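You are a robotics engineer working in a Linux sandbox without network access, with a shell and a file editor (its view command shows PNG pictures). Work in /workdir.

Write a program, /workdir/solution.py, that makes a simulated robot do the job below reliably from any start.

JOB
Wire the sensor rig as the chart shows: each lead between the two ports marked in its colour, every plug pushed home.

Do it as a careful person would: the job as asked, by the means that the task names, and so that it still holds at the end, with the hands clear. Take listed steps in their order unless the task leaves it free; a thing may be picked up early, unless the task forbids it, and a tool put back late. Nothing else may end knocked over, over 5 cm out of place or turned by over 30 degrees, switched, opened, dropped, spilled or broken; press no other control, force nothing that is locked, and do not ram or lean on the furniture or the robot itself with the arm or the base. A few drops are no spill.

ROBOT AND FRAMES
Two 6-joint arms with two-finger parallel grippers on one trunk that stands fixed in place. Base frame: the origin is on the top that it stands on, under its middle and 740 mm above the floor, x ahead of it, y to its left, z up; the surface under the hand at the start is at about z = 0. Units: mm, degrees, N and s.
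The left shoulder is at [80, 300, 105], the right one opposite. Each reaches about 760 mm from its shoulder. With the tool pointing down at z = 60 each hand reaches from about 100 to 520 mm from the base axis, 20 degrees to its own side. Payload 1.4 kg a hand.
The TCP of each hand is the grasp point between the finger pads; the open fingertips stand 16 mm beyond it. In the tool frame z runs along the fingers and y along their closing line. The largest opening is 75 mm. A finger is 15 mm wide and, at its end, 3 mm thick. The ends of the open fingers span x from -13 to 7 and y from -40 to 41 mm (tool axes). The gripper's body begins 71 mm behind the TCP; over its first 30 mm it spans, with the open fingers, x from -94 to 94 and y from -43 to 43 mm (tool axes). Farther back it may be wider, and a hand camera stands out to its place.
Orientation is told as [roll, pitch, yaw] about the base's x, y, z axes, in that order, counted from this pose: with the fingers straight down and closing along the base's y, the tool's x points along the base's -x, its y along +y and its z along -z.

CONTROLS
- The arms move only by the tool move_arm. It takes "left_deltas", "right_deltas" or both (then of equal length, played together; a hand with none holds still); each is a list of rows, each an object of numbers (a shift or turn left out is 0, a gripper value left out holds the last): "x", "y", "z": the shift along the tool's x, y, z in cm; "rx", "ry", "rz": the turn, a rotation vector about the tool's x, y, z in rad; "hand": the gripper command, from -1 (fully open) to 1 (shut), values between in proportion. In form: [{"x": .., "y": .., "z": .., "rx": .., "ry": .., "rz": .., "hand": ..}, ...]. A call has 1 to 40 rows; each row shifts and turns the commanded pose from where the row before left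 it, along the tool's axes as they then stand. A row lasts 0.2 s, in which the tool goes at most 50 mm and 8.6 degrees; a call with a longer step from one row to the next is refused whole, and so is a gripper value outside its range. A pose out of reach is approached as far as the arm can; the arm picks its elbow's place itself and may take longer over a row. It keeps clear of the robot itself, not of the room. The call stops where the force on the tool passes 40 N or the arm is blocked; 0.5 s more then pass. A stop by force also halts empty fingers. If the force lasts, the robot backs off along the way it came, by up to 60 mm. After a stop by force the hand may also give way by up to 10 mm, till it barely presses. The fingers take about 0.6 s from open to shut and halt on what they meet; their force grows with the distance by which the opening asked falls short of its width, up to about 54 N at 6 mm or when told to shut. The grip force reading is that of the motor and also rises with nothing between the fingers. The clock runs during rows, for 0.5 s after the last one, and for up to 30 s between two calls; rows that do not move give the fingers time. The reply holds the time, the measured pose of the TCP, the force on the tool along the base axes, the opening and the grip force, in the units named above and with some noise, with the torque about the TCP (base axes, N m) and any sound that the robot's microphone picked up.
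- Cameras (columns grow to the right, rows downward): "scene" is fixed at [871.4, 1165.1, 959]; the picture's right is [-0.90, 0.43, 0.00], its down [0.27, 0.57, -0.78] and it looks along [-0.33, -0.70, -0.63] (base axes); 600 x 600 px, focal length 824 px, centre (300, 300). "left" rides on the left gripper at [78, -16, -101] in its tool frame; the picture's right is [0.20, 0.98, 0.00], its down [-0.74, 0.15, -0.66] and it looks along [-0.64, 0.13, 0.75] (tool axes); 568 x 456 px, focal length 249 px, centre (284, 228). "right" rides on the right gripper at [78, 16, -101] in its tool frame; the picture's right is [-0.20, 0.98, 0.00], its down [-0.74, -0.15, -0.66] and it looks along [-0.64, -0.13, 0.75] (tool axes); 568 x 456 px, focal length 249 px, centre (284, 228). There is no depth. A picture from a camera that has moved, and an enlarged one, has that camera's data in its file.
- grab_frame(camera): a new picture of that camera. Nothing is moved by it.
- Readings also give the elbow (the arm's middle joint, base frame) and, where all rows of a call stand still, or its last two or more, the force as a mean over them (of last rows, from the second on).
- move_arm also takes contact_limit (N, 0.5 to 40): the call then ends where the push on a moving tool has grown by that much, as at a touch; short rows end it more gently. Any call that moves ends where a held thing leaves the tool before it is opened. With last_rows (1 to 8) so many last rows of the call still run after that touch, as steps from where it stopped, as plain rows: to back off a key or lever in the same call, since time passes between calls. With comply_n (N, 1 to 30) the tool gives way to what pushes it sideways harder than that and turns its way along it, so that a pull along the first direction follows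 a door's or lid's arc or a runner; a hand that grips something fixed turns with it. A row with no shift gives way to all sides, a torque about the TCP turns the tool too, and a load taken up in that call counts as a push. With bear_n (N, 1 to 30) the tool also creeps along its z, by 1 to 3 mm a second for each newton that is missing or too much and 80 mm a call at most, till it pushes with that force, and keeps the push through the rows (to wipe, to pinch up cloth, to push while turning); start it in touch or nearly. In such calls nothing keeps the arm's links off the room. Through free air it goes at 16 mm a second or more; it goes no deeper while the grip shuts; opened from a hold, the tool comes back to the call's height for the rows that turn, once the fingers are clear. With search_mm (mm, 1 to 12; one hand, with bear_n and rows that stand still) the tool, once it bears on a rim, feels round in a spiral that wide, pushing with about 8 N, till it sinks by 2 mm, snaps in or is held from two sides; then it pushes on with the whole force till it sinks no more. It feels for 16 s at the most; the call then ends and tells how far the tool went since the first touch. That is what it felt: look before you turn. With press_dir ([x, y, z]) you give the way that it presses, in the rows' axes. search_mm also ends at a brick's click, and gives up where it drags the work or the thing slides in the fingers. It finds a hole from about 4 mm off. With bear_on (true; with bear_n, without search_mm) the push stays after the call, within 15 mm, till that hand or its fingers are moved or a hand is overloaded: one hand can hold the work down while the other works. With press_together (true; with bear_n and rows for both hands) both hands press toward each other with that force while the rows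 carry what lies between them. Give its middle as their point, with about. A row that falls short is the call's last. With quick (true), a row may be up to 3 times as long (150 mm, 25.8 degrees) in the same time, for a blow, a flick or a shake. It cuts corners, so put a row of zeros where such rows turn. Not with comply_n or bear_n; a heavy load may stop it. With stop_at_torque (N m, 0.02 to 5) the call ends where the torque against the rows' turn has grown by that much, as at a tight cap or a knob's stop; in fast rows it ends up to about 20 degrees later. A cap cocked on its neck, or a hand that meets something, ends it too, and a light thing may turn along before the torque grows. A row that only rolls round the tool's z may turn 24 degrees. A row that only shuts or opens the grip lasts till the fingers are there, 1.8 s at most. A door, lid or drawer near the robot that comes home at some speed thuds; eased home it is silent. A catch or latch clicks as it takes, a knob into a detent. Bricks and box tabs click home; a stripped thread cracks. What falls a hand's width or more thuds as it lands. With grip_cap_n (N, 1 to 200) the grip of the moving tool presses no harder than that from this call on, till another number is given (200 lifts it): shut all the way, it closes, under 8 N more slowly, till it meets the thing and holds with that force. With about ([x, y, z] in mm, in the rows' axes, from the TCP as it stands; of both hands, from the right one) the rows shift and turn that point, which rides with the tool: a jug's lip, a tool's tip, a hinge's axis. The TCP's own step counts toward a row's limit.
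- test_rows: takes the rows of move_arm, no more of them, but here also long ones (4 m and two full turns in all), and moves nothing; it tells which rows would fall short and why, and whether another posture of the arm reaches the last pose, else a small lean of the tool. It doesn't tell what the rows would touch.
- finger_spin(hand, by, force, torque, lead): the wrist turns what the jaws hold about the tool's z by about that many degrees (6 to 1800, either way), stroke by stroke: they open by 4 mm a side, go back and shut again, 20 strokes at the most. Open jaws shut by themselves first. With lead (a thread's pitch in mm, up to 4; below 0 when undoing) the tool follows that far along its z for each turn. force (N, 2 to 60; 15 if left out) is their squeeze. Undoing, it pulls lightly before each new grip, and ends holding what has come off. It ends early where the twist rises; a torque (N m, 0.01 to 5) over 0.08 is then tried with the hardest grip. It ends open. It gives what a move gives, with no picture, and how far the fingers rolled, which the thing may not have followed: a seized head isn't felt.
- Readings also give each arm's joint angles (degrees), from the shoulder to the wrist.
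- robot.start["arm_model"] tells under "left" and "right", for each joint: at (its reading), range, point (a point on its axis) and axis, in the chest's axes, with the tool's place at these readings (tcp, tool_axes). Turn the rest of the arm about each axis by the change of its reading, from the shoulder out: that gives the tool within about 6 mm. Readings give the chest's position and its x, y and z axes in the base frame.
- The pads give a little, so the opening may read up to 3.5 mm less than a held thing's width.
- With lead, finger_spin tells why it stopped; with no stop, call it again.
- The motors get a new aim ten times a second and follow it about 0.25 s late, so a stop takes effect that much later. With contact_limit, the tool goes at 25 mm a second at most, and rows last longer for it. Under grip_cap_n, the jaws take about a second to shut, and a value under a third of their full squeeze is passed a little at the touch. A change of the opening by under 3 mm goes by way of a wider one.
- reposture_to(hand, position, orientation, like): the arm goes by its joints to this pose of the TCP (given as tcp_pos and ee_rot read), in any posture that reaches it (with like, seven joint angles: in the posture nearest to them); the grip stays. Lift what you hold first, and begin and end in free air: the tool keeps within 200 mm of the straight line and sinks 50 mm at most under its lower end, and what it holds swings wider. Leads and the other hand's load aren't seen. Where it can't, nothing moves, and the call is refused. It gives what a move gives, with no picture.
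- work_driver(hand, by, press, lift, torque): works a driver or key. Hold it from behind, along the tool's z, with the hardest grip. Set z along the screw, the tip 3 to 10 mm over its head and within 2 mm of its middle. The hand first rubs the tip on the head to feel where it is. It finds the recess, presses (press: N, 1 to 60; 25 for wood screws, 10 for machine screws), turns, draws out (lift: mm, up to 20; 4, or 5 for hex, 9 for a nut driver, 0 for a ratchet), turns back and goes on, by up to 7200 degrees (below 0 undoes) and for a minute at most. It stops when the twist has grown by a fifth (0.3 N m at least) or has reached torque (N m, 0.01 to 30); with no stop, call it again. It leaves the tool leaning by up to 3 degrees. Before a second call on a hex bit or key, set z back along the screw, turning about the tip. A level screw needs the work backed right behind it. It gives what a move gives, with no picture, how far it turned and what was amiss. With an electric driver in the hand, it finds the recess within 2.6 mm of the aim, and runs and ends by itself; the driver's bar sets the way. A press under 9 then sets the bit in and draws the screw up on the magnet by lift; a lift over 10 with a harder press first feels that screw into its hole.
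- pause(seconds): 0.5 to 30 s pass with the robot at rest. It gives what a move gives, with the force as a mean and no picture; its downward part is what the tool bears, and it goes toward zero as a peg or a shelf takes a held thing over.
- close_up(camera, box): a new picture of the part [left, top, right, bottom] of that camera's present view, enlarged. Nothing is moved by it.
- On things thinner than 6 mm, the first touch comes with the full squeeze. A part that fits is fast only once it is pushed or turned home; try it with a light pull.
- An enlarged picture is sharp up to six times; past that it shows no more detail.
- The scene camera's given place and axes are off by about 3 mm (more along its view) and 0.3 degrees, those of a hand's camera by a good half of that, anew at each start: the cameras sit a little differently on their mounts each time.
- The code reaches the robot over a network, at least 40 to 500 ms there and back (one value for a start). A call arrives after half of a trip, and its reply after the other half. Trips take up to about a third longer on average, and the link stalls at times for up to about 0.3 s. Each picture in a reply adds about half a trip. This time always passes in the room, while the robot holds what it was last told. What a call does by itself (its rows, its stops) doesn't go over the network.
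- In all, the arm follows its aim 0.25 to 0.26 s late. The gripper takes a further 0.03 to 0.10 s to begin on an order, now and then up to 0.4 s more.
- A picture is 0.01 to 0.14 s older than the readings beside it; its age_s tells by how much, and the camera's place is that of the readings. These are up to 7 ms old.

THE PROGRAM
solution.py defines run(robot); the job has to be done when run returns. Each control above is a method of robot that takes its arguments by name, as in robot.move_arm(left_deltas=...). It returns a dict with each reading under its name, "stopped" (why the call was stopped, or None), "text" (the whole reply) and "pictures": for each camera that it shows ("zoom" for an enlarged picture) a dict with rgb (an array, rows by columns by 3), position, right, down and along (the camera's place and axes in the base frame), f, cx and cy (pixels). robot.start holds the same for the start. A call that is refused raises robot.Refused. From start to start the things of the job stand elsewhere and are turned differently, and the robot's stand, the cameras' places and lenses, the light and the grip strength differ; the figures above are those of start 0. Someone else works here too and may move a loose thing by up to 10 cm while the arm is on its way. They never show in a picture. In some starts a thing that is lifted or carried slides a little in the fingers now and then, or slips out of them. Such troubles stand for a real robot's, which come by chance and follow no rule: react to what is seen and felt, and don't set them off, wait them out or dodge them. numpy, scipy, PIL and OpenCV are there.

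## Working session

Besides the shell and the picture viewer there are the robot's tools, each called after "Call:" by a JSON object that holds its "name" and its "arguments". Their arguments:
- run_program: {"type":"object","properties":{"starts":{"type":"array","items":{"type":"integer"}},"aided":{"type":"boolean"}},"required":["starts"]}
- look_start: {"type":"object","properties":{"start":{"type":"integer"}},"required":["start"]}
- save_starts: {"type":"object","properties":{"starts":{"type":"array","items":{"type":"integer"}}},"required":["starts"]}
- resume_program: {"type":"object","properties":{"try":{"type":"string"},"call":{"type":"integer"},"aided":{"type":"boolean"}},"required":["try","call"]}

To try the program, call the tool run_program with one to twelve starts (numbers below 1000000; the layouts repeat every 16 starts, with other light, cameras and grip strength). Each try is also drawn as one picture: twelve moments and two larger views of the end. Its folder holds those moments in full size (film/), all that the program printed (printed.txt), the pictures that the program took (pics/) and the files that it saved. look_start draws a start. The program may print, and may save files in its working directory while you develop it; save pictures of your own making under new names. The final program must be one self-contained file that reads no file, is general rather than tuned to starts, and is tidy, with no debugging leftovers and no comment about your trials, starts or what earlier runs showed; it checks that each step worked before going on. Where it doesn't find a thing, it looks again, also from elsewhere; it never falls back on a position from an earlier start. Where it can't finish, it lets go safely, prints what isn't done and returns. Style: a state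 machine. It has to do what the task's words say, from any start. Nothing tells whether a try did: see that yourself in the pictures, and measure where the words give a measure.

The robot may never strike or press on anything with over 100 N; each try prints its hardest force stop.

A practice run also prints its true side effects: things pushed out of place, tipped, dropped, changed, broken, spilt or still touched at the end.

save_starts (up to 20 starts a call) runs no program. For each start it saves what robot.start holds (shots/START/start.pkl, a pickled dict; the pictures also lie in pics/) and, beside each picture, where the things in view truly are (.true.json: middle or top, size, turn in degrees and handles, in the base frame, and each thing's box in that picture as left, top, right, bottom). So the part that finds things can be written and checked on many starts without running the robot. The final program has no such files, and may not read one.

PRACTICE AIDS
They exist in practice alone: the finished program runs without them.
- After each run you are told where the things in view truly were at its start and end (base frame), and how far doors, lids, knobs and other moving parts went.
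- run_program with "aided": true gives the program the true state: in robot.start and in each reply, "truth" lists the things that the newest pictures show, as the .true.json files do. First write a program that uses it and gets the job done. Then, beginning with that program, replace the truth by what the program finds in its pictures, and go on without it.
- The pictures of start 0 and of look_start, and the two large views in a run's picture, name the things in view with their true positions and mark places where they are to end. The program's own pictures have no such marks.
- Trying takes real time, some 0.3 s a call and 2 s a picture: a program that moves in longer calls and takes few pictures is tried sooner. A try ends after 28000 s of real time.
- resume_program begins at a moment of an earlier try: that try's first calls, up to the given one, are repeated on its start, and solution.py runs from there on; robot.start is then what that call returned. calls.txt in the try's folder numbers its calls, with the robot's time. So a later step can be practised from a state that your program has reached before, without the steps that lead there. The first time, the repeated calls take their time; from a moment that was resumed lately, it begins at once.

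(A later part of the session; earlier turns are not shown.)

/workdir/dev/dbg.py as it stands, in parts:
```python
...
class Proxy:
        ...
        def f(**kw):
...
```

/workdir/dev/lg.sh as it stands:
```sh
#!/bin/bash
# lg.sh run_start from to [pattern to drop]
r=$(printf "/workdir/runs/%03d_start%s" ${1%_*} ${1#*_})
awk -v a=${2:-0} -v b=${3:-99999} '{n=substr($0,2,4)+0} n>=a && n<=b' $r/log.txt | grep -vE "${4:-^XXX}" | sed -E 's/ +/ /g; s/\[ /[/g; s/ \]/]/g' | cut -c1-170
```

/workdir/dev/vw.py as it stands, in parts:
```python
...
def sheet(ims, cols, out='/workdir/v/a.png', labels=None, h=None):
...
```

```bash
cd /workdir; python3 -c "
import sys; sys.path.insert(0,'dev')
from vw import *
fs=sorted(glob.glob('runs/029_start0/film_*.jpg'))
sheet([cv2.imread(f)[...,::-1] for f in fs],3,labels=[f[-8:] for f in fs],h=560)
"
```

```text
(no output)
```

View /workdir/v/a.png

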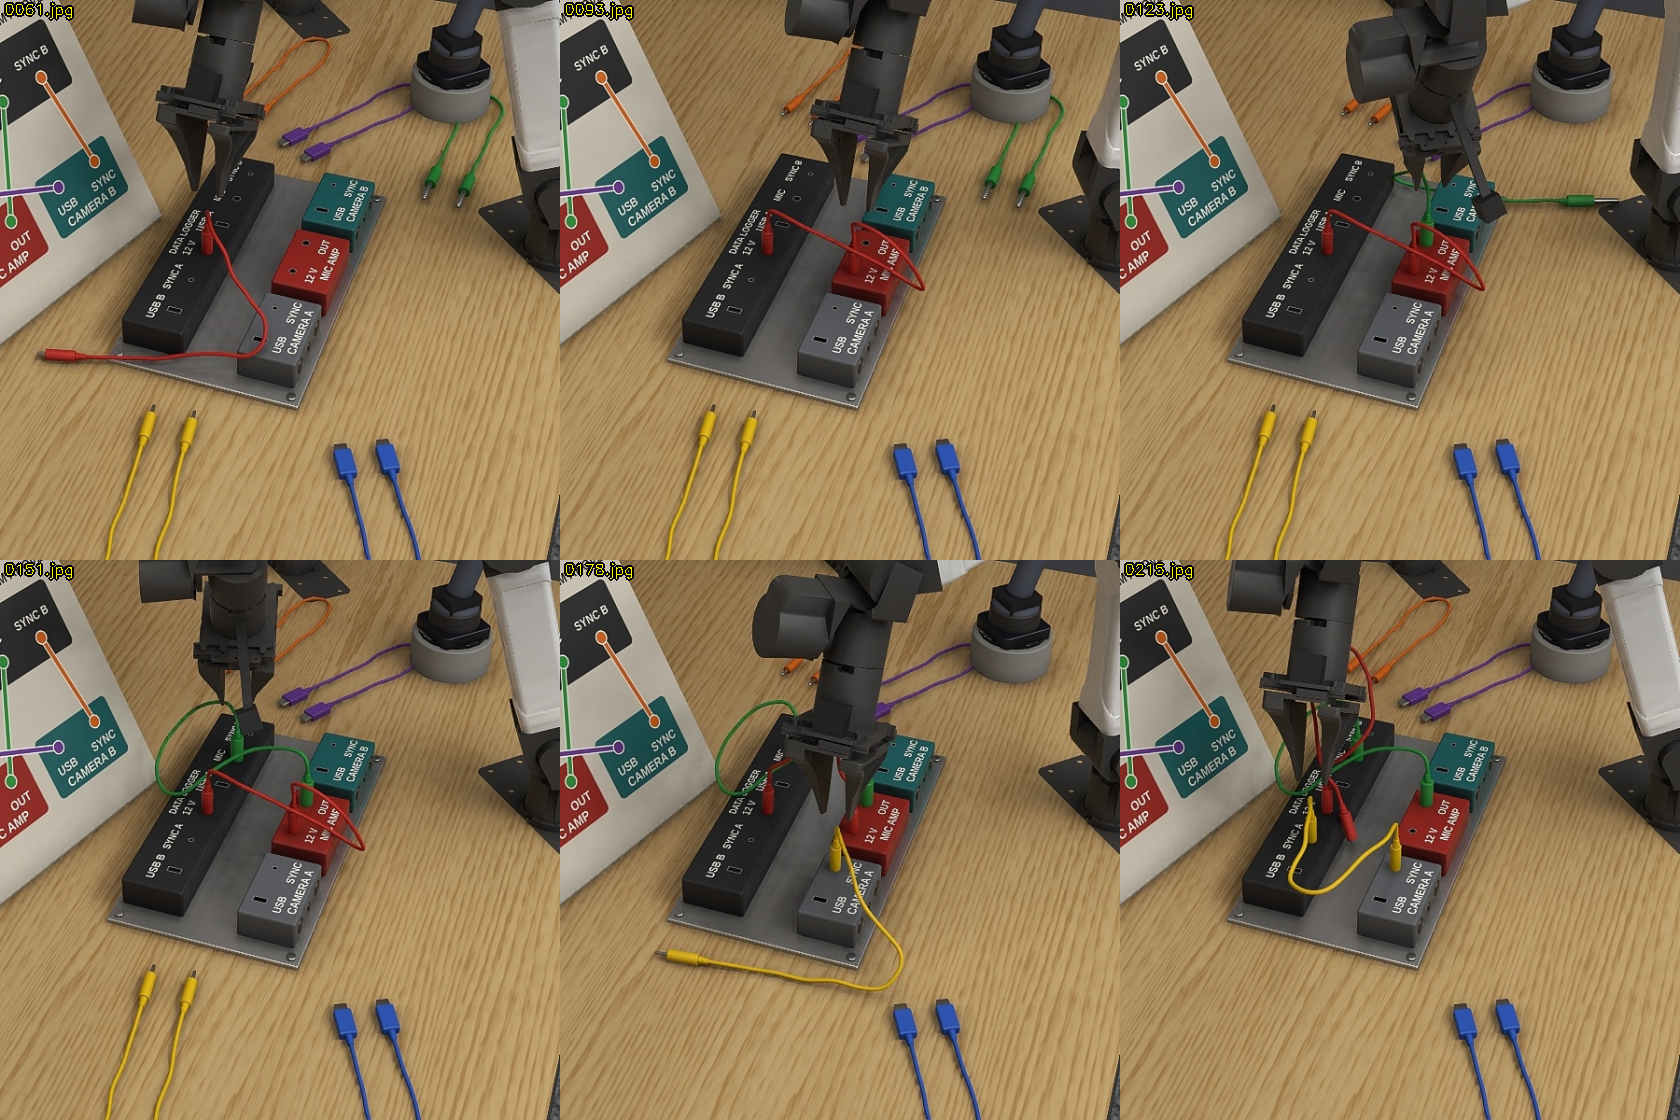

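```bash
cd /workdir; dev/lg.sh 29_1 20 400 'learn|ports|spots|  grasp|grip|move|stroke' | head -130
```

```text
[22 45.4] chart {'purple': [0, 10], 'yellow': [1, 7], 'red': [2, 8], 'blue': [3, 6], 'green': [4, 9], 'orange': [5, 11]} [69.5 233.4 139.8] az 3 el 0 roll 64
[22 45.4] STATE choose None None
[22 45.4] STATE search red 2
[24 45.4] loose v24 q 0.97 [-236.9 71.3 6.] az 5 el -1 roll -0 (0.2s) T dz -0.0 dxy [-15. 5.] tilt 89.5/90
[25 45.4] loose v25 q 0.97 [-240.3 111.1 6.] az 5 el -1 roll -0 (0.2s) T dz -0.0 dxy [-16. 6.] tilt 89.5/90
[25 45.4] STATE pick red 2
[27 52.0] loose v27 q 0.94 [-240.5 71.4 6.2] az 5 el -2 roll -0 (0.2s) T dz 0.2 dxy [-19. 5.] tilt 88.0/90
[32 57.6] held v32 q 0.00 phi 120>121.3 c [4.6 -0.5 9.3] tip [26. -0.5 -3.7] o 9.60 (0.7s) T dz 1.4 dxy [-18. 7.] tilt 89.8/91
[35 61.7] STATE search red 2
[38 64.8] loose v38 q 0.94 [-243.3 111.8 5.6] az 7 el -3 roll -0 (0.2s) T dz -0.4 dxy [-19. 6.] tilt 87.1/90
[39 64.8] loose v39 q 0.97 [-240.1 71.7 5.5] az 8 el -3 roll -0 (0.2s) T dz -0.5 dxy [-19. 6.] tilt 87.0/90
[39 64.8] STATE pick red 2
[41 70.3] loose v41 q 0.85 [-240.1 71.5 6.2] az 6 el -1 roll -0 (0.2s) T dz 0.2 dxy [-19. 5.] tilt 88.9/90
[43 73.2] loose v43 q 0.91 [-242.1 73.3 6.8] az 6 el -3 roll -0 (0.2s) T dz 0.8 dxy [-21. 7.] tilt 86.9/90
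[48 79.1] held v48 q 0.67 phi 104>105.2 c [4.2 0.1 13.7] tip [28.3 0.1 7.1] o 9.90 (0.7s) T dz 0.4 dxy [-22. 7.] tilt 85.6/89
[48 79.1] STATE lay_down red 2
[48 79.1] laydown [-200.3 -139.7 21.2] az -25 el -15 roll -0 (0.1s)
[52 85.5] STATE pick red 2
[54 87.4] loose v54 q 0.90 [-199.8 -145. 8.6] az -29 el -12 roll 0 (0.4s) T dz 1.6 dxy [-14. 4.] tilt 77.5/84
[59 93.5] held v59 q 1.00 phi 85>88.4 c [0.5 0. 12.7] tip [25.5 0. 13.4] o 10.10 (0.7s) T dz -0.6 dxy [-16. 4.] tilt 81.4/85
[59 93.5] STATE turn red 2
[65 103.6] held v65 q 1.00 phi 61>50.2 c [2.3 -0.6 7.9] tip [21.5 -0.6 23.9] o 10.30 (0.6s) T dz -0.1 dxy [-13. 5.] tilt 11.5/13
[65 103.6] STATE turn red 2
[72 114.5] held v72 q 1.00 phi 24>29.1 c [2.5 -0.5 7.3] tip [14.7 -0.5 29.2] o 10.80 (0.7s) T dz 3.3 dxy [-13. 6.] tilt 28.5/35
[72 114.5] STATE line_up red 2
[74 118.4] held v74 q 1.00 phi 29>30.5 c [2.7 -0.7 6.5] tip [15.4 -0.7 28.] o 10.80 (0.7s) T dz 0.1 dxy [-13. 8.] tilt 1.7/7
[74 118.4] port [([1.0, 1.0], 0.81)]
[77 122.2] STATE push red 2
[78 131.0] heard snap
[78 131.0] STOPPED row 1: it sank and bears again, or is held from two sides
[78 131.0] seek (24.0, 5.0) True tip [1.2 1.5 -9.4]
[78 131.0] STATE release red 2
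[80 133.3] STATE choose red 2
[81 133.3] STATE search red 8
[83 133.3] loose v83 q 0.96 [-222.3 121.4 6.] az 124 el 1 roll -0 (0.2s) T dz -0.0 dxy [-17. 6.] tilt 91.3/90
[83 133.3] STATE pick red 8
[85 138.2] loose v85 q 0.88 [-224.9 123.9 6.6] az -56 el -1 roll 0 (0.1s) T dz 0.6 dxy [-19. 8.] tilt 88.5/90
[90 143.8] held v90 q 0.67 phi 120>121.3 c [4.2 0.6 11.] tip [25.6 0.6 -2.] o 10.30 (0.7s) T dz 0.1 dxy [-20. 8.] tilt 90.4/87
[90 143.8] STATE lay_down red 8
[90 143.8] laydown [-198.6 -141.7 18.5] az -65 el -31 roll -0 (0.1s)
[94 150.7] STATE pick red 8
[96 153.2] loose v96 q 0.81 [-212. -143.5 8.8] az -43 el 13 roll 0 (0.5s) T dz 2.8 dxy [-11. 3.] tilt 103.3/90
[101 159.4] held v101 q 1.00 phi 95>93.8 c [0.1 -0.5 10.4] tip [25.1 -0.5 8.8] o 9.90 (0.7s) T dz 1.9 dxy [-13. 5.] tilt 102.4/90
[101 159.4] STATE turn red 8
[108 171.8] held v108 q 1.00 phi 55>68.7 c [-0.9 -0. 10.8] tip [22.4 -0. 19.8] o 10.40 (0.7s) T dz 0.2 dxy [-13. 5.] tilt 25.1/168
[108 171.8] STATE turn red 8
[116 183.2] held v116 q 1.00 phi 35>50.5 c [-6.8 0.1 14.4] tip [12.5 0.1 30.3] o 10.60 (0.7s) T dz -0.8 dxy [-17. 4.] tilt 31.2/159
[116 183.2] STATE turn red 8
[124 194.1] held v124 q 0.83 phi 10>4.3 c [-9.9 0.3 11.2] tip [-8. 0.3 36.1] o 9.90 (0.7s) T dz 2.0 dxy [-12. 5.] tilt 3.9/173
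[124 194.1] STATE line_up red 8
[126 197.8] held v126 q 1.00 phi 4>3.4 c [-10.3 0.3 11.5] tip [-8.9 0.3 36.5] o 9.90 (0.6s) T dz 0.1 dxy [-12. 7.] tilt 0.9/169
[126 197.8] port [([0.3, 0.8], 0.79)]
[129 201.5] STATE push red 8
[130 218.8] seek (24.0, 5.0) False tip [3.6 5.2 -0.5]
[131 219.8] STOPPED row 2: the force on the tool changed by as much as was asked
[131 219.8] press (1.0,) None tip [1.1 11.1 5.9]
[132 220.8] STATE line_up red 8
[134 221.9] held v134 q 1.00 phi 3>-2.8 c [-10.3 -0.3 9.9] tip [-11.6 -0.3 34.9] o 9.90 (0.7s) T dz 2.5 dxy [-13. 7.] tilt 5.4/170
[134 221.9] port [([-0.4, -0.1], 0.61)]
[137 226.8] STATE push red 8
[138 243.9] seek (24.0, 5.0) False tip [3.5 -0. 2.8]
[139 244.7] STOPPED row 1: the force on the tool changed by as much as was asked
[139 244.7] press (1.0,) None tip [2.3 2.2 9.2]
[140 245.9] STATE line_up red 8
[142 247.2] held v142 q 1.00 phi -3>-3.3 c [-10.6 -0.3 8.9] tip [-12. -0.3 33.9] o 9.90 (0.7s) T dz 3.0 dxy [-13. 7.] tilt 0.6/175
[142 247.2] port [([-0.3, 0.1], 0.57)]
[145 252.0] STATE push red 8
[146 269.1] seek (24.0, 5.0) False tip [1.8 -2.1 4.]
[147 270.2] STOPPED row 2: the force on the tool changed by as much as was asked
[147 270.2] press (1.0,) None tip [2.5 -0.5 10.8]
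[148 271.2] STATE line_up red 8
[148 271.2] STATE lay_down red 8
[148 271.2] laydown None (0.1s)
[150 273.5] STATE pick red 8
[150 273.5] STATE search red 8
[154 277.7] loose v154 q 0.78 [-26.3 7.1 15.] az 118 el 2 roll 0 (0.2s) T dz -6.0 dxy [-15. 9.] tilt 92.5/119
[154 277.7] STATE pick red 8
[156 281.3] loose v156 q 0.38 [-26.9 9.9 14.] az 125 el 0 roll -0 (0.3s) T dz -1.0 dxy [-18. 11.] tilt 90.3/105
[156 281.3] STATE search red 8
[159 284.3] loose v159 q 0.84 [-12.6 -0.3 14.] az 119 el 2 roll 0 (0.2s) T dz -1.0 dxy [-15. 8.] tilt 91.7/105
[159 284.3] STATE pick red 8
[161 287.9] loose v161 q 0.60 [-18.5 8.9 14.1] az -59 el -0 roll 0 (0.3s) T dz -0.9 dxy [-21. 17.] tilt 89.7/105
[163 291.4] loose v163 q 0.00 [-8.1 -59.6 46.] az 180 el 0 roll 0 (0.1s) T dz 31.0 dxy [-10. -51.] tilt 90.0/105
[163 291.4] STATE search red 8
[166 294.7] loose v166 q 0.78 [-12.5 -0.6 13.3] az -61 el -0 roll -0 (0.1s) T dz -1.7 dxy [-15. 8.] tilt 89.7/103
[166 294.7] STATE pick red 8
[168 298.3] loose v168 q 0.52 [-20. 11.1 14.1] az -60 el -0 roll 0 (0.4s) T dz -0.9 dxy [-22. 19.] tilt 89.9/103
[170 302.1] loose v170 q 0.00 [-9.6 -58.8 46.] az 180 el 0 roll 0 (0.1s) T dz 31.0 dxy [-11. -51.] tilt 90.0/102
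[170 302.1] STATE search red 8
[173 305.4] loose v173 q 0.79 [-12.6 -0.7 13.4] az -61 el -0 roll -0 (0.2s) T dz -1.6 dxy [-15. 7.] tilt 89.5/103
[173 305.4] STATE pick red 8
[175 309.4] loose v175 q 0.49 [-22. 12.3 14.1] az -60 el -0 roll 0 (0.3s) T dz -0.9 dxy [-24. 21.] tilt 89.8/103
[177 313.0] loose v177 q 0.00 [-13.4 -65.5 46.] az 90 el 0 roll 0 (0.1s) T dz 33.0 dxy [-14. -57.] tilt 90.0/96
[177 313.0] STATE search red 8
[180 316.3] loose v180 q 0.81 [-13.2 -1.3 13.2] az -51 el -0 roll -0 (0.2s) T dz -0.8 dxy [-15. 8.] tilt 89.9/100
[180 316.3] STATE pick red 8
[182 320.6] loose v182 q 0.45 [-14.7 -0.1 14.] az -50 el -0 roll 0 (0.3s) T dz -0.0 dxy [-16. 9.] tilt 89.9/100
[187 326.8] held v187 q 0.74 phi 121>122.9 c [4.7 -0.6 9.2] tip [25.7 -0.6 -4.4] o 10.20 (0.7s) T dz -1.9 dxy [-14. 4.] tilt 92.9/96
[187 326.8] STATE lay_down red 8
[187 326.8] laydown [-119.8 -161.2 18.2] az -47 el -33 roll 0 (0.1s)
[191 334.1] STATE pick red 8
[193 336.7] loose v193 q 0.75 [-140.7 -166.9 6.4] az 142 el 2 roll -0 (0.2s) T dz 0.4 dxy [-13. 6.] tilt 92.3/92
[198 342.4] held v198 q 1.00 phi -95>-93.7 c [-7.7 0.5 9.4] tip [-32.7 0.5 7.8] o 10.30 (0.6s) T dz -2.8 dxy [-15. 4.] tilt 90.2/84
[198 342.4] STATE lay_down red 8
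[198 342.4] laydown [-66.1 -163.6 17.8] az -153 el 4 roll 0 (0.1s)
[202 352.0] STATE put_aside red 8
[202 352.0] STATE choose red 8
[203 352.0] STATE search green 4
[205 352.0] loose v205 q 0.97 [282.9 -86.1 7.] az 175 el -1 roll 0 (0.2s) T dz -0.1 dxy [-14. 8.] tilt 89.3/90
[205 352.0] STATE pick green 4
[207 357.1] loose v207 q 0.97 [280.7 -85.4 7.4] az 175 el -2 roll -0 (0.2s) T dz 0.2 dxy [-17. 9.] tilt 88.4/90
[209 359.9] loose v209 q 0.94 [280.1 -85.6 7.4] az 175 el -2 roll -0 (0.2s) T dz 0.1 dxy [-17. 8.] tilt 88.4/90
[213 364.6] held v213 q 1.00 phi 95>95.2 c [-0.2 -0.6 8.8] tip [44.6 -0.6 4.7] o 12.90 (0.7s) T dz -0.6 dxy [-17. 8.] tilt 88.7/90
[213 364.6] STATE turn green 4
[221 377.2] held v221 q 1.00 phi 62>63.4 c [-1.3 -0.5 8.5] tip [38.9 -0.5 28.7] o 12.70 (0.6s) T dz -0.4 dxy [-15. 7.] tilt 19.5/20
[221 377.2] STATE turn green 4
[227 387.4] held v227 q 1.00 phi 33>35.0 c [-0.1 -0.7 6.6] tip [25.7 -0.7 43.5] o 12.90 (0.7s) T dz 0.6 dxy [-18. 9.] tilt 21.2/24
[227 387.4] STATE turn green 4
[233 395.9] held v233 q 1.00 phi 20>27.7 c [-0.5 -0.7 6.5] tip [20.4 -0.7 46.4] o 12.90 (0.6s) T dz 1.6 dxy [-18. 8.] tilt 27.4/29
[233 395.9] STATE line_up green 4
[235 399.8] held v235 q 1.00 phi 28>27.4 c [-0. -0.8 5.8] tip [20.7 -0.8 45.8] o 12.90 (0.6s) T dz 0.4 dxy [-20. 7.] tilt 1.1/3
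[235 399.8] port [([-2.3, 0.1], 0.68)]
[238 403.7] STATE push green 4
[239 409.7] heard snap
[239 409.7] STOPPED row 1: it sank and bears again, or is held from two sides
[239 409.7] seek (24.0, 5.0) True tip [-2.5 0.7 -29.5]
[239 409.7] STATE release green 4
[241 412.0] STATE choose green 4
[242 412.0] STATE search green 9
[244 412.0] loose v244 q 0.97 [222.6 -143.1 7.1] az -75 el -1 roll 0 (0.1s) T dz -0.1 dxy [-14. 8.] tilt 89.1/90
```

```bash
cd /workdir; for s in 2 5; do echo == $s; dev/lg.sh 29_$s 20 400 'learn|ports|spots|  grasp|grip|move|stroke|STATE search|STATE pick' | cut -c1-125 | head -70; done
```

```text
== 2
[20 42.8] loose v20 q 0.95 [-264.1 119. 5.9] az 17 el -1 roll 0 (0.2s) T dz -0.1 dxy [4. 13.] tilt 88.9/90
[21 42.8] loose v21 q 0.94 [-253.3 80.6 5.9] az 16 el -1 roll 0 (0.2s) T dz -0.1 dxy [4. 13.] tilt 89.3/90
[23 51.5] loose v23 q 0.93 [-257.4 80.3 6.1] az 16 el -2 roll -0 (0.1s) T dz 0.1 dxy [0. 12.] tilt 88.4/90
[28 58.3] held v28 q 0.00 phi 130>130.0 c [5.1 1.1 13.3] tip [24.3 1.1 -2.8] o 10.00 (0.7s) T dz 0.1 dxy [-1. 12.] tilt 88.2/
[34 67.1] loose v34 q 0.96 [-256.8 79.7 5.2] az 17 el -2 roll -0 (0.2s) T dz -0.8 dxy [1. 14.] tilt 88.4/90
[35 67.1] loose v35 q 0.88 [-266.4 120.3 5.2] az 18 el -1 roll 0 (0.2s) T dz -0.8 dxy [2. 14.] tilt 88.9/90
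[37 73.6] loose v37 q 0.93 [-256.6 79.6 5.3] az 16 el -2 roll -0 (0.2s) T dz -0.7 dxy [2. 14.] tilt 88.3/90
[42 80.4] held v42 q 0.44 phi 110>110.7 c [5.8 1.1 15.7] tip [29.2 1.1 6.8] o 10.00 (0.7s) T dz -1.6 dxy [-0. 13.] tilt 89.0/
[42 80.4] STATE lay_down red 2
[42 80.4] laydown [-219.8 -118.9 23.6] az -7 el -21 roll 0 (0.1s)
[48 90.6] loose v48 q 0.89 [-216.3 -121.4 5.4] az -25 el -1 roll -0 (0.2s) T dz -0.6 dxy [3. 10.] tilt 88.5/90
[53 97.8] held v53 q 1.00 phi 85>85.4 c [1.9 0.9 13.1] tip [26.8 0.9 15.1] o 10.20 (0.7s) T dz -0.6 dxy [3. 11.] tilt 89.4/91
[53 97.8] STATE turn red 2
[59 110.3] held v59 q 1.00 phi 56>49.6 c [2.9 0.5 11.] tip [22. 0.5 27.2] o 10.30 (0.7s) T dz -0.6 dxy [1. 11.] tilt 13.6/14
[59 110.3] STATE turn red 2
[66 122.3] held v66 q 1.00 phi 27>43.5 c [3. 0.4 10.6] tip [20.2 0.4 28.7] o 10.30 (0.7s) T dz 0.2 dxy [3. 11.] tilt 43.1/45
[66 122.3] STATE turn red 2
[72 133.4] held v72 q 1.00 phi 22>37.8 c [2.6 0.4 10.8] tip [18. 0.4 30.5] o 10.40 (0.6s) T dz 0.6 dxy [4. 11.] tilt 37.3/41
[72 133.4] STATE turn red 2
[78 143.1] held v78 q 1.00 phi 18>33.4 c [2.6 0.3 10.4] tip [16.3 0.3 31.2] o 10.30 (0.7s) T dz 1.3 dxy [5. 12.] tilt 32.9/37
[78 143.1] STATE turn red 2
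[85 155.0] held v85 q 1.00 phi 13>30.5 c [1.6 0.3 11.5] tip [14.3 0.3 33.] o 10.00 (0.6s) T dz 0.2 dxy [4. 11.] tilt 30.1/32
[85 155.0] STATE line_up red 2
[87 159.2] held v87 q 1.00 phi 31>28.5 c [1.9 0.2 10.9] tip [13.9 0.2 32.8] o 10.00 (0.7s) T dz 0.4 dxy [5. 11.] tilt 1.6/3
[87 159.2] port [([-0.5, 0.1], 0.76)]
[89 162.8] STATE push red 2
[90 173.2] heard snap
[90 173.2] STOPPED row 1: it sank and bears again, or is held from two sides
[90 173.2] seek (24.0, 5.0) True tip [1.8 0.7 -8.8]
[90 173.2] STATE release red 2
[92 176.0] STATE choose red 2
[95 176.0] loose v95 q 0.40 [-237.8 121.7 13.8] az -18 el 32 roll -1 (0.3s) T dz 7.8 dxy [17. 16.] tilt 122.3/90
[98 181.7] loose v98 q 0.35 [-132.4 74.5 45.9] az -132 el -0 roll 0 (0.5s) T dz -10.1 dxy [-105. 40.] tilt 89.8/4
[99 181.7] loose v99 q 0.39 [-182.7 36.7 6.] az -84 el -0 roll 0 (0.5s) T dz 0.0 dxy [72. -69.] tilt 89.9/90
[102 187.0] loose v102 q 0.64 [-251.7 118.6 5.7] az 139 el 0 roll 0 (0.4s) T dz -0.3 dxy [3. 12.] tilt 90.3/90
[104 192.5] loose v104 q 0.91 [-254.1 121.4 5.4] az -42 el -0 roll -0 (0.2s) T dz -0.6 dxy [1. 15.] tilt 89.7/90
[109 199.5] held v109 q 0.83 phi 121>120.7 c [1.7 1.1 15.7] tip [23.2 1.1 2.9] o 10.10 (0.7s) T dz -0.5 dxy [2. 17.] tilt 90.
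[109 199.5] STATE lay_down red 8
[109 199.5] laydown [-214.6 -124. 21.2] az -47 el -31 roll 0 (0.1s)
[115 209.9] loose v115 q 0.82 [-231.5 -130.3 5.7] az -155 el 1 roll -0 (0.2s) T dz -0.3 dxy [2. 11.] tilt 90.9/90
[117 215.1] loose v117 q 0.86 [-234.1 -129.1 5.2] az -156 el -1 roll 0 (0.2s) T dz -0.8 dxy [-0. 12.] tilt 88.7/90
[122 221.9] held v122 q 1.00 phi 80>81.3 c [0.8 0.9 15.9] tip [25.5 0.9 19.7] o 9.90 (0.6s) T dz -1.7 dxy [-1. 13.] tilt 89.6
[122 221.9] STATE turn red 8
[128 236.3] held v128 q 1.00 phi 56>51.0 c [2.4 0.5 11.7] tip [21.8 0.5 27.5] o 10.20 (0.5s) T dz -1.0 dxy [2. 12.] tilt 19.6
[128 236.3] STATE turn red 8
[135 249.8] held v135 q 1.00 phi 30>44.7 c [2.3 0.5 11.6] tip [19.9 0.5 29.4] o 10.30 (0.6s) T dz 0.4 dxy [4. 11.] tilt 43.4/
[135 249.8] STATE turn red 8
[142 261.9] held v142 q 1.00 phi 28>42.4 c [2.2 0.6 11.8] tip [19. 0.6 30.2] o 10.40 (0.6s) T dz 0.4 dxy [4. 11.] tilt 42.4/5
[142 261.9] STATE turn red 8
[148 272.9] held v148 q 1.00 phi 27>42.0 c [2.1 0.6 11.7] tip [18.8 0.6 30.3] o 10.20 (0.7s) T dz 0.2 dxy [4. 11.] tilt 41.6/
[148 272.9] STATE turn red 8
[154 283.4] held v154 q 1.00 phi 27>41.3 c [2. 0.6 11.7] tip [18.5 0.6 30.5] o 10.40 (0.7s) T dz 0.2 dxy [3. 11.] tilt 41.1/4
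[154 283.4] STATE turn red 8
[160 293.8] held v160 q 1.00 phi 26>40.8 c [1.9 0.6 11.9] tip [18.3 0.6 30.8] o 10.20 (0.7s) T dz -0.3 dxy [4. 12.] tilt 40.4
[160 293.8] STATE put_aside red 8
[160 293.8] laydown [-106.5 -158.2 23.6] az -10 el 25 roll 0 (0.1s)
[164 302.3] STATE choose red 8
[167 302.3] loose v167 q 0.95 [202.7 -147.2 7.1] az 157 el 2 roll 0 (0.2s) T dz 0.5 dxy [1. 7.] tilt 92.0/90
[169 312.3] loose v169 q 0.97 [201.8 -145.9 8.2] az 158 el -2 roll -0 (0.2s) T dz 0.8 dxy [-0. 9.] tilt 87.6/90
[174 319.0] held v174 q 1.00 phi 85>85.5 c [1.2 0.6 13.6] tip [46.1 0.6 17.2] o 12.80 (0.5s) T dz -0.2 dxy [-0. 9.] tilt 88.0
[174 319.0] STATE turn green 9
[180 331.2] held v180 q 1.00 phi 53>44.0 c [2.5 0.4 11.] tip [33.8 0.4 43.4] o 12.70 (0.7s) T dz 0.4 dxy [2. 8.] tilt 8.2/10
[180 331.2] STATE turn green 9
[186 342.4] held v186 q 1.00 phi 18>16.8 c [3.9 0.3 9.1] tip [16.9 0.3 52.2] o 12.60 (0.6s) T dz 3.1 dxy [0. 9.] tilt 16.1/17
[186 342.4] STATE line_up green 9
[188 346.6] held v188 q 1.00 phi 17>16.7 c [4. 0.2 9.] tip [17. 0.2 52.1] o 12.60 (0.6s) T dz 0.9 dxy [-1. 9.] tilt 0.4/1
[188 346.6] port [([-0.5, -0.3], 0.85)]
[189 349.0] STATE push green 9
[190 356.3] heard snap
[190 356.3] STOPPED row 1: it sank and bears again, or is held from two sides
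== 5
[20 42.7] chart {'purple': [0, 10], 'yellow': [1, 7], 'red': [2, 8], 'blue': [3, 6], 'green': [4, 9], 'orange': [5, 11]} [-31
[20 42.7] STATE choose None None
[22 42.7] loose v22 q 0.96 [-257.5 66.7 5.9] az -6 el -0 roll 0 (0.2s) T dz -0.1 dxy [-11. -1.] tilt 89.6/90
[24 48.7] loose v24 q 0.97 [-255.9 68.2 5.4] az -6 el -2 roll 0 (0.2s) T dz -0.6 dxy [-10. 1.] tilt 88.1/90
[28 53.7] held v28 q 0.67 phi 95>95.5 c [1.8 1. 11.5] tip [26.7 1. 9.1] o 10.10 (0.7s) T dz -1.3 dxy [-10. 1.] tilt 88.7/91
[28 53.7] STATE turn red 2
[34 63.7] held v34 q 1.00 phi 59>57.2 c [1.8 0.7 10.7] tip [22.8 0.7 24.2] o 10.20 (0.7s) T dz -0.2 dxy [-10. 1.] tilt 17.2/2
[34 63.7] STATE turn red 2
[40 73.4] held v40 q 1.00 phi 31>39.1 c [1.7 0.7 10.3] tip [17.5 0.7 29.7] o 10.20 (0.7s) T dz 0.3 dxy [-9. 1.] tilt 31.5/37
[40 73.4] STATE turn red 2
[46 82.3] held v46 q 1.00 phi 20>36.4 c [0.9 0.6 10.8] tip [15.8 0.6 30.9] o 10.20 (0.7s) T dz 0.8 dxy [-10. 1.] tilt 36.1/37
[46 82.3] STATE turn red 2
[53 94.1] held v53 q 1.00 phi 16>28.7 c [-0.2 0.6 11.5] tip [11.8 0.6 33.4] o 10.60 (0.7s) T dz -0.6 dxy [-8. 1.] tilt 28.4/2
[53 94.1] STATE line_up red 2
[55 98.0] held v55 q 1.00 phi 29>26.6 c [0.3 0.4 10.6] tip [11.5 0.4 33.] o 10.60 (0.7s) T dz 0.2 dxy [-8. 3.] tilt 1.9/1
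[55 98.0] port [([0.1, 0.6], 0.84)]
[57 101.1] STATE push red 2
[58 104.7] heard snap
[58 104.7] STOPPED row 1: it sank and bears again, or is held from two sides
[58 104.7] seek (24.0, 5.0) True tip [1.7 1.5 -9.]
[58 104.7] STATE release red 2
[60 107.0] STATE choose red 2
[63 107.0] loose v63 q 0.96 [-205.9 128.5 6.] az 118 el 1 roll 0 (0.2s) T dz -0.0 dxy [-12. 0.] tilt 91.3/90
[65 112.2] loose v65 q 0.88 [-205.2 129.8 5.4] az -62 el -0 roll -0 (0.2s) T dz -0.6 dxy [-11. 2.] tilt 89.7/90
[70 118.0] held v70 q 1.00 phi 115>117.5 c [2. 1.2 10.7] tip [24.2 1.2 -0.8] o 10.00 (0.7s) T dz -0.4 dxy [-11. 1.] tilt 93.4
[70 118.0] STATE lay_down red 8
[70 118.0] laydown [-217.7 -2.5 18.4] az -68 el -27 roll -0 (0.1s)
[76 126.7] loose v76 q 0.83 [-220.4 2.3 6.] az 124 el -1 roll 0 (0.2s) T dz -4.0 dxy [-9. 1.] tilt 88.6/75
[81 132.8] held v81 q 1.00 phi -95>-93.8 c [-10.5 1.5 10.8] tip [-35.4 1.5 9.1] o 10.10 (0.7s) T dz -3.5 dxy [-11. -0.] tilt 
[81 132.8] STATE lay_down red 8
[81 132.8] laydown [-219.5 -50.2 18.3] az 79 el 4 roll 0 (0.1s)
[87 148.4] loose v87 q 0.87 [-225.9 -54.4 5.2] az -137 el -1 roll 0 (0.2s) T dz -0.8 dxy [-10. -0.] tilt 89.1/90
[89 151.4] loose v89 q 0.97 [-226.2 -53.9 5.1] az -136 el -2 roll 0 (0.2s) T dz -0.9 dxy [-10. 0.] tilt 88.3/90
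[94 157.2] held v94 q 1.00 phi 85>85.3 c [2.9 1. 11.6] tip [27.8 1. 13.6] o 10.50 (0.7s) T dz -1.5 dxy [-11. 1.] tilt 88.7/90
[94 157.2] STATE turn red 8
[102 171.2] held v102 q 1.00 phi 57>53.6 c [3.7 0.5 9.8] tip [23.8 0.5 24.6] o 10.40 (0.5s) T dz -0.8 dxy [-8. 1.] tilt 18.1/
[102 171.2] STATE turn red 8
[109 182.1] held v109 q 1.00 phi 34>51.7 c [3.3 0.5 9.9] tip [22.9 0.5 25.4] o 10.30 (0.6s) T dz -0.1 dxy [-7. 1.] tilt 47.7/
[109 182.1] STATE turn red 8
[115 191.8] held v115 q 1.00 phi 32>44.6 c [2.8 0.7 10.5] tip [20.4 0.7 28.3] o 10.30 (0.7s) T dz 0.3 dxy [-8. 1.] tilt 42.6/
[115 191.8] STATE turn red 8
[121 200.7] held v121 q 1.00 phi 30>39.3 c [2.4 0.8 10.9] tip [18.2 0.8 30.3] o 10.30 (0.7s) T dz -0.1 dxy [-8. 1.] tilt 38.8
[121 200.7] STATE turn red 8
[128 210.1] held v128 q 1.00 phi 27>40.4 c [2.1 0.7 11.1] tip [18.2 0.7 30.1] o 10.50 (0.6s) T dz -0.5 dxy [-8. 1.] tilt 39.9
[128 210.1] STATE turn red 8
[135 219.8] held v135 q 1.00 phi 27>42.9 c [1.9 0.6 11.1] tip [18.9 0.6 29.4] o 10.40 (0.7s) T dz -0.5 dxy [-7. 0.] tilt 42.3
[135 219.8] STATE turn red 8
[142 230.4] held v142 q 1.00 phi 24>42.5 c [1.2 0.6 11.4] tip [18.1 0.6 29.8] o 10.40 (0.7s) T dz 0.5 dxy [-8. 1.] tilt 41.8/
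[142 230.4] STATE turn red 8
[148 241.0] held v148 q 1.00 phi 21>34.0 c [1. 0.7 11.6] tip [15. 0.7 32.3] o 10.40 (0.7s) T dz 1.1 dxy [-9. 1.] tilt 33.6/36
[148 241.0] STATE turn red 8
[155 251.3] held v155 q 1.00 phi 20>34.6 c [0.7 0.7 11.7] tip [14.9 0.7 32.3] o 10.20 (0.7s) T dz 0.7 dxy [-9. 2.] tilt 34.3/
[155 251.3] STATE put_aside red 8
[155 251.3] laydown [-144.1 -156.1 26.3] az -36 el 25 roll -0 (0.1s)
[159 258.9] STATE choose red 8
[162 258.9] loose v162 q 0.96 [202.4 -138.7 7.] az -170 el -1 roll 0 (0.2s) T dz -0.1 dxy [-9. 5.] tilt 89.1/90
[163 258.9] loose v163 q 0.96 [209.8 -178.2 7.1] az -169 el -1 roll 0 (0.1s) T dz -0.1 dxy [-8. 5.] tilt 89.0/90
[164 267.7] SHORT left hand out of reach, approached as far as the arm can row 25 (row 25: the arm would meet the robot's bod
[164 267.7] STATE back_off green 9
[170 273.9] loose v170 q 0.96 [209.7 -177.3 7.7] az -170 el -2 roll -0 (0.2s) T dz 0.3 dxy [-8. 6.] tilt 87.7/90
[172 279.0] loose v172 q 0.92 [211.9 -176.7 8.] az -169 el -2 roll 0 (0.2s) T dz 0.6 dxy [-6. 6.] tilt 88.1/90
[178 287.0] SHORT left hand out of reach, approached as far as the arm can row 3 (row 3: the arm would meet the robot's body;
[178 287.0] STATE back_off green 9
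[179 287.9] SHORT left hand out of reach, approached as far as the arm can row 1 (row 1: the arm would meet the robot's body;
[180 289.1] STOPPED stopped: the arm was blocked (forearm on the robot's body)
[180 289.1] STATE back_off green 9
[186 295.2] loose v186 q 0.97 [202.6 -137.4 7.3] az -171 el -3 roll -0 (0.2s) T dz -0.2 dxy [-9. 6.] tilt 87.2/90
[187 295.2] loose v187 q 0.96 [212. -171.4 7.8] az -175 el -2 roll -0 (0.2s) T dz 0.4 dxy [-8. 6.] tilt 87.8/90
[189 300.2] loose v189 q 0.96 [202.4 -138.1 7.9] az -169 el -1 roll 0 (0.2s) T dz 0.7 dxy [-9. 5.] tilt 88.6/90
[194 306.1] held v194 q 1.00 phi 110>110.7 c [3.1 0.7 10.5] tip [45.2 0.7 -5.4] o 12.40 (0.6s) T dz 0.6 dxy [-8. 6.] tilt 89.
```

```bash
cd /workdir; dev/lg.sh 29_2 122 150 'learn|ports|spots|  grasp'; cd dev; python3 vw.py 4 330 29_2:122,128,135,142 29_1:85,90,96,126
```

```text
[122 221.9] held v122 q 1.00 phi 80>81.3 c [0.8 0.9 15.9] tip [25.5 0.9 19.7] o 9.90 (0.6s) T dz -1.7 dxy [-1. 13.] tilt 89.6/93
[122 221.9] STATE turn red 8
[122 221.9] stroke ((-153, -78, 0), 18.0, 30, '[-167.3 -77.1 48.] az 0 el -31 roll 0') (0.1s)
[123 228.7] move [-177.2 -77.2 48.2] az -0 el -31 roll 0 err [1.3 -0.8 0.1] 0.2deg o 9.90 tip [-164.3 -79. 18.2]
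[124 230.3] grip 0.00 1.00 -> 11.00
[125 233.2] move [-152.8 -77.2 57.7] az -0 el -31 roll 0 err [-3.6 -0.4 -3.1] 0.6deg LEAN o 11.10 tip [-145. -78.4 24.6]
[126 234.8] grip 0.00 60.00 -> 10.20
[127 236.3] move [-167.2 -77.2 62.7] az -0 el -31 roll 0 err [1.6 -0.2 -1.7] 0.1deg o 10.20 tip [-164.8 -78.3 22.8]
[128 236.3] held v128 q 1.00 phi 56>51.0 c [2.4 0.5 11.7] tip [21.8 0.5 27.5] o 10.20 (0.5s) T dz -1.0 dxy [2. 12.] tilt 19.6/21
[128 236.3] STATE turn red 8
[128 236.3] stroke ((-153, -78, 0), 18.0, 30, '[-177. -77.5 45.8] az 0 el -1 roll 0') (0.1s)
[129 239.3] move [-187.1 -77.6 46.] az -0 el -1 roll 0 err [2.7 -0.4 -0.7] 0.3deg o 10.20 tip [-162.9 -78.4 17.5]
[130 240.5] move [-187.1 -77.6 46.] az -0 el -1 roll 0 err [-0.2 0.5 -0.7] 0.2deg o 10.20 tip [-165.8 -77.6 17.5]
[131 242.2] grip 0.00 1.00 -> 11.40
[132 246.7] move [-162.7 -77.6 55.5] az -0 el -1 roll 0 err [-5.4 -0.5 -3.2] 0.7deg LEAN o 11.40 tip [-147.1 -78.5 24.2]
[133 248.3] grip 0.00 60.00 -> 10.30
[134 249.8] move [-177.1 -77.6 60.5] az -0 el -1 roll 0 err [-1.3 -1. -1.6] 0.7deg o 10.30 tip [-165.6 -79.4 24.]
[135 249.8] held v135 q 1.00 phi 30>44.7 c [2.3 0.5 11.6] tip [19.9 0.5 29.4] o 10.30 (0.6s) T dz 0.4 dxy [4. 11.] tilt 43.4/49
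[135 249.8] STATE turn red 8
[135 249.8] stroke ((-153, -66, 0), 18.0, 30, '[-175.6 -65.5 47.4] az 0 el 0 roll 0') (0.1s)
[136 252.5] move [-185.6 -65.6 47.5] az -0 el -0 roll 0 err [-1.3 -2. -1.1] 0.2deg o 10.30 tip [-167.1 -68.2 17.]
[137 253.6] move [-185.6 -65.6 47.5] az -0 el -0 roll 0 err [-0.7 -0.8 -0.7] 0.2deg o 10.30 tip [-166.4 -67. 17.4]
[138 255.3] grip 0.00 1.00 -> 11.40
[139 258.8] move [-163.4 -65.6 54.8] az -0 el -0 roll 0 err [-5.1 0.5 -5.] 0.4deg LEAN o 11.40 tip [-148.8 -65.4 20.4]
[140 260.4] grip 0.00 60.00 -> 10.40
[141 261.9] move [-175.6 -65.6 59.8] az -0 el -0 roll 0 err [-0.7 1.2 -0.8] 0.2deg o 10.40 tip [-163.4 -64.8 24.5]
[142 261.9] held v142 q 1.00 phi 28>42.4 c [2.2 0.6 11.8] tip [19. 0.6 30.2] o 10.40 (0.6s) T dz 0.4 dxy [4. 11.] tilt 42.4/50
[142 261.9] STATE turn red 8
[142 261.9] stroke ((-153, -66, 0), 18.0, 30, '[-174.7 -65.4 48.2] az 0 el 0 roll 0') (0.1s)
[143 264.4] move [-184.8 -65.5 48.3] az -0 el -0 roll 0 err [0.1 -0.6 -0.3] 0.4deg o 10.40 tip [-165.5 -66.6 17.9]
[144 266.1] grip 0.00 1.00 -> 11.30
[145 269.7] move [-163.4 -65.5 54.8] az -0 el -0 roll 0 err [-4.8 0.5 -4.1] 0.7deg LEAN o 11.30 tip [-149.5 -65.6 20.3]
[146 271.3] grip 0.00 60.00 -> 10.20
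[147 272.9] move [-174.8 -65.5 59.8] az -0 el -0 roll 0 err [-1.8 0.4 0.2] 0.7deg o 10.20 tip [-164.2 -65.9 25.3]
[148 272.9] held v148 q 1.00 phi 27>42.0 c [2.1 0.6 11.7] tip [18.8 0.6 30.3] o 10.20 (0.7s) T dz 0.2 dxy [4. 11.] tilt 41.6/48
[148 272.9] STATE turn red 8
[148 272.9] stroke ((-153, -78, 0), 18.0, 30, '[-174.5 -77.4 48.3] az 0 el 0 roll 0') (0.1s)
[149 275.6] move [-184.5 -77.5 48.4] az -0 el -0 roll 0 err [-0.6 0.2 1.] 0.7deg o 10.20 tip [-166.5 -78.1 19.]
[150 277.3] grip 0.00 1.00 -> 11.30
```

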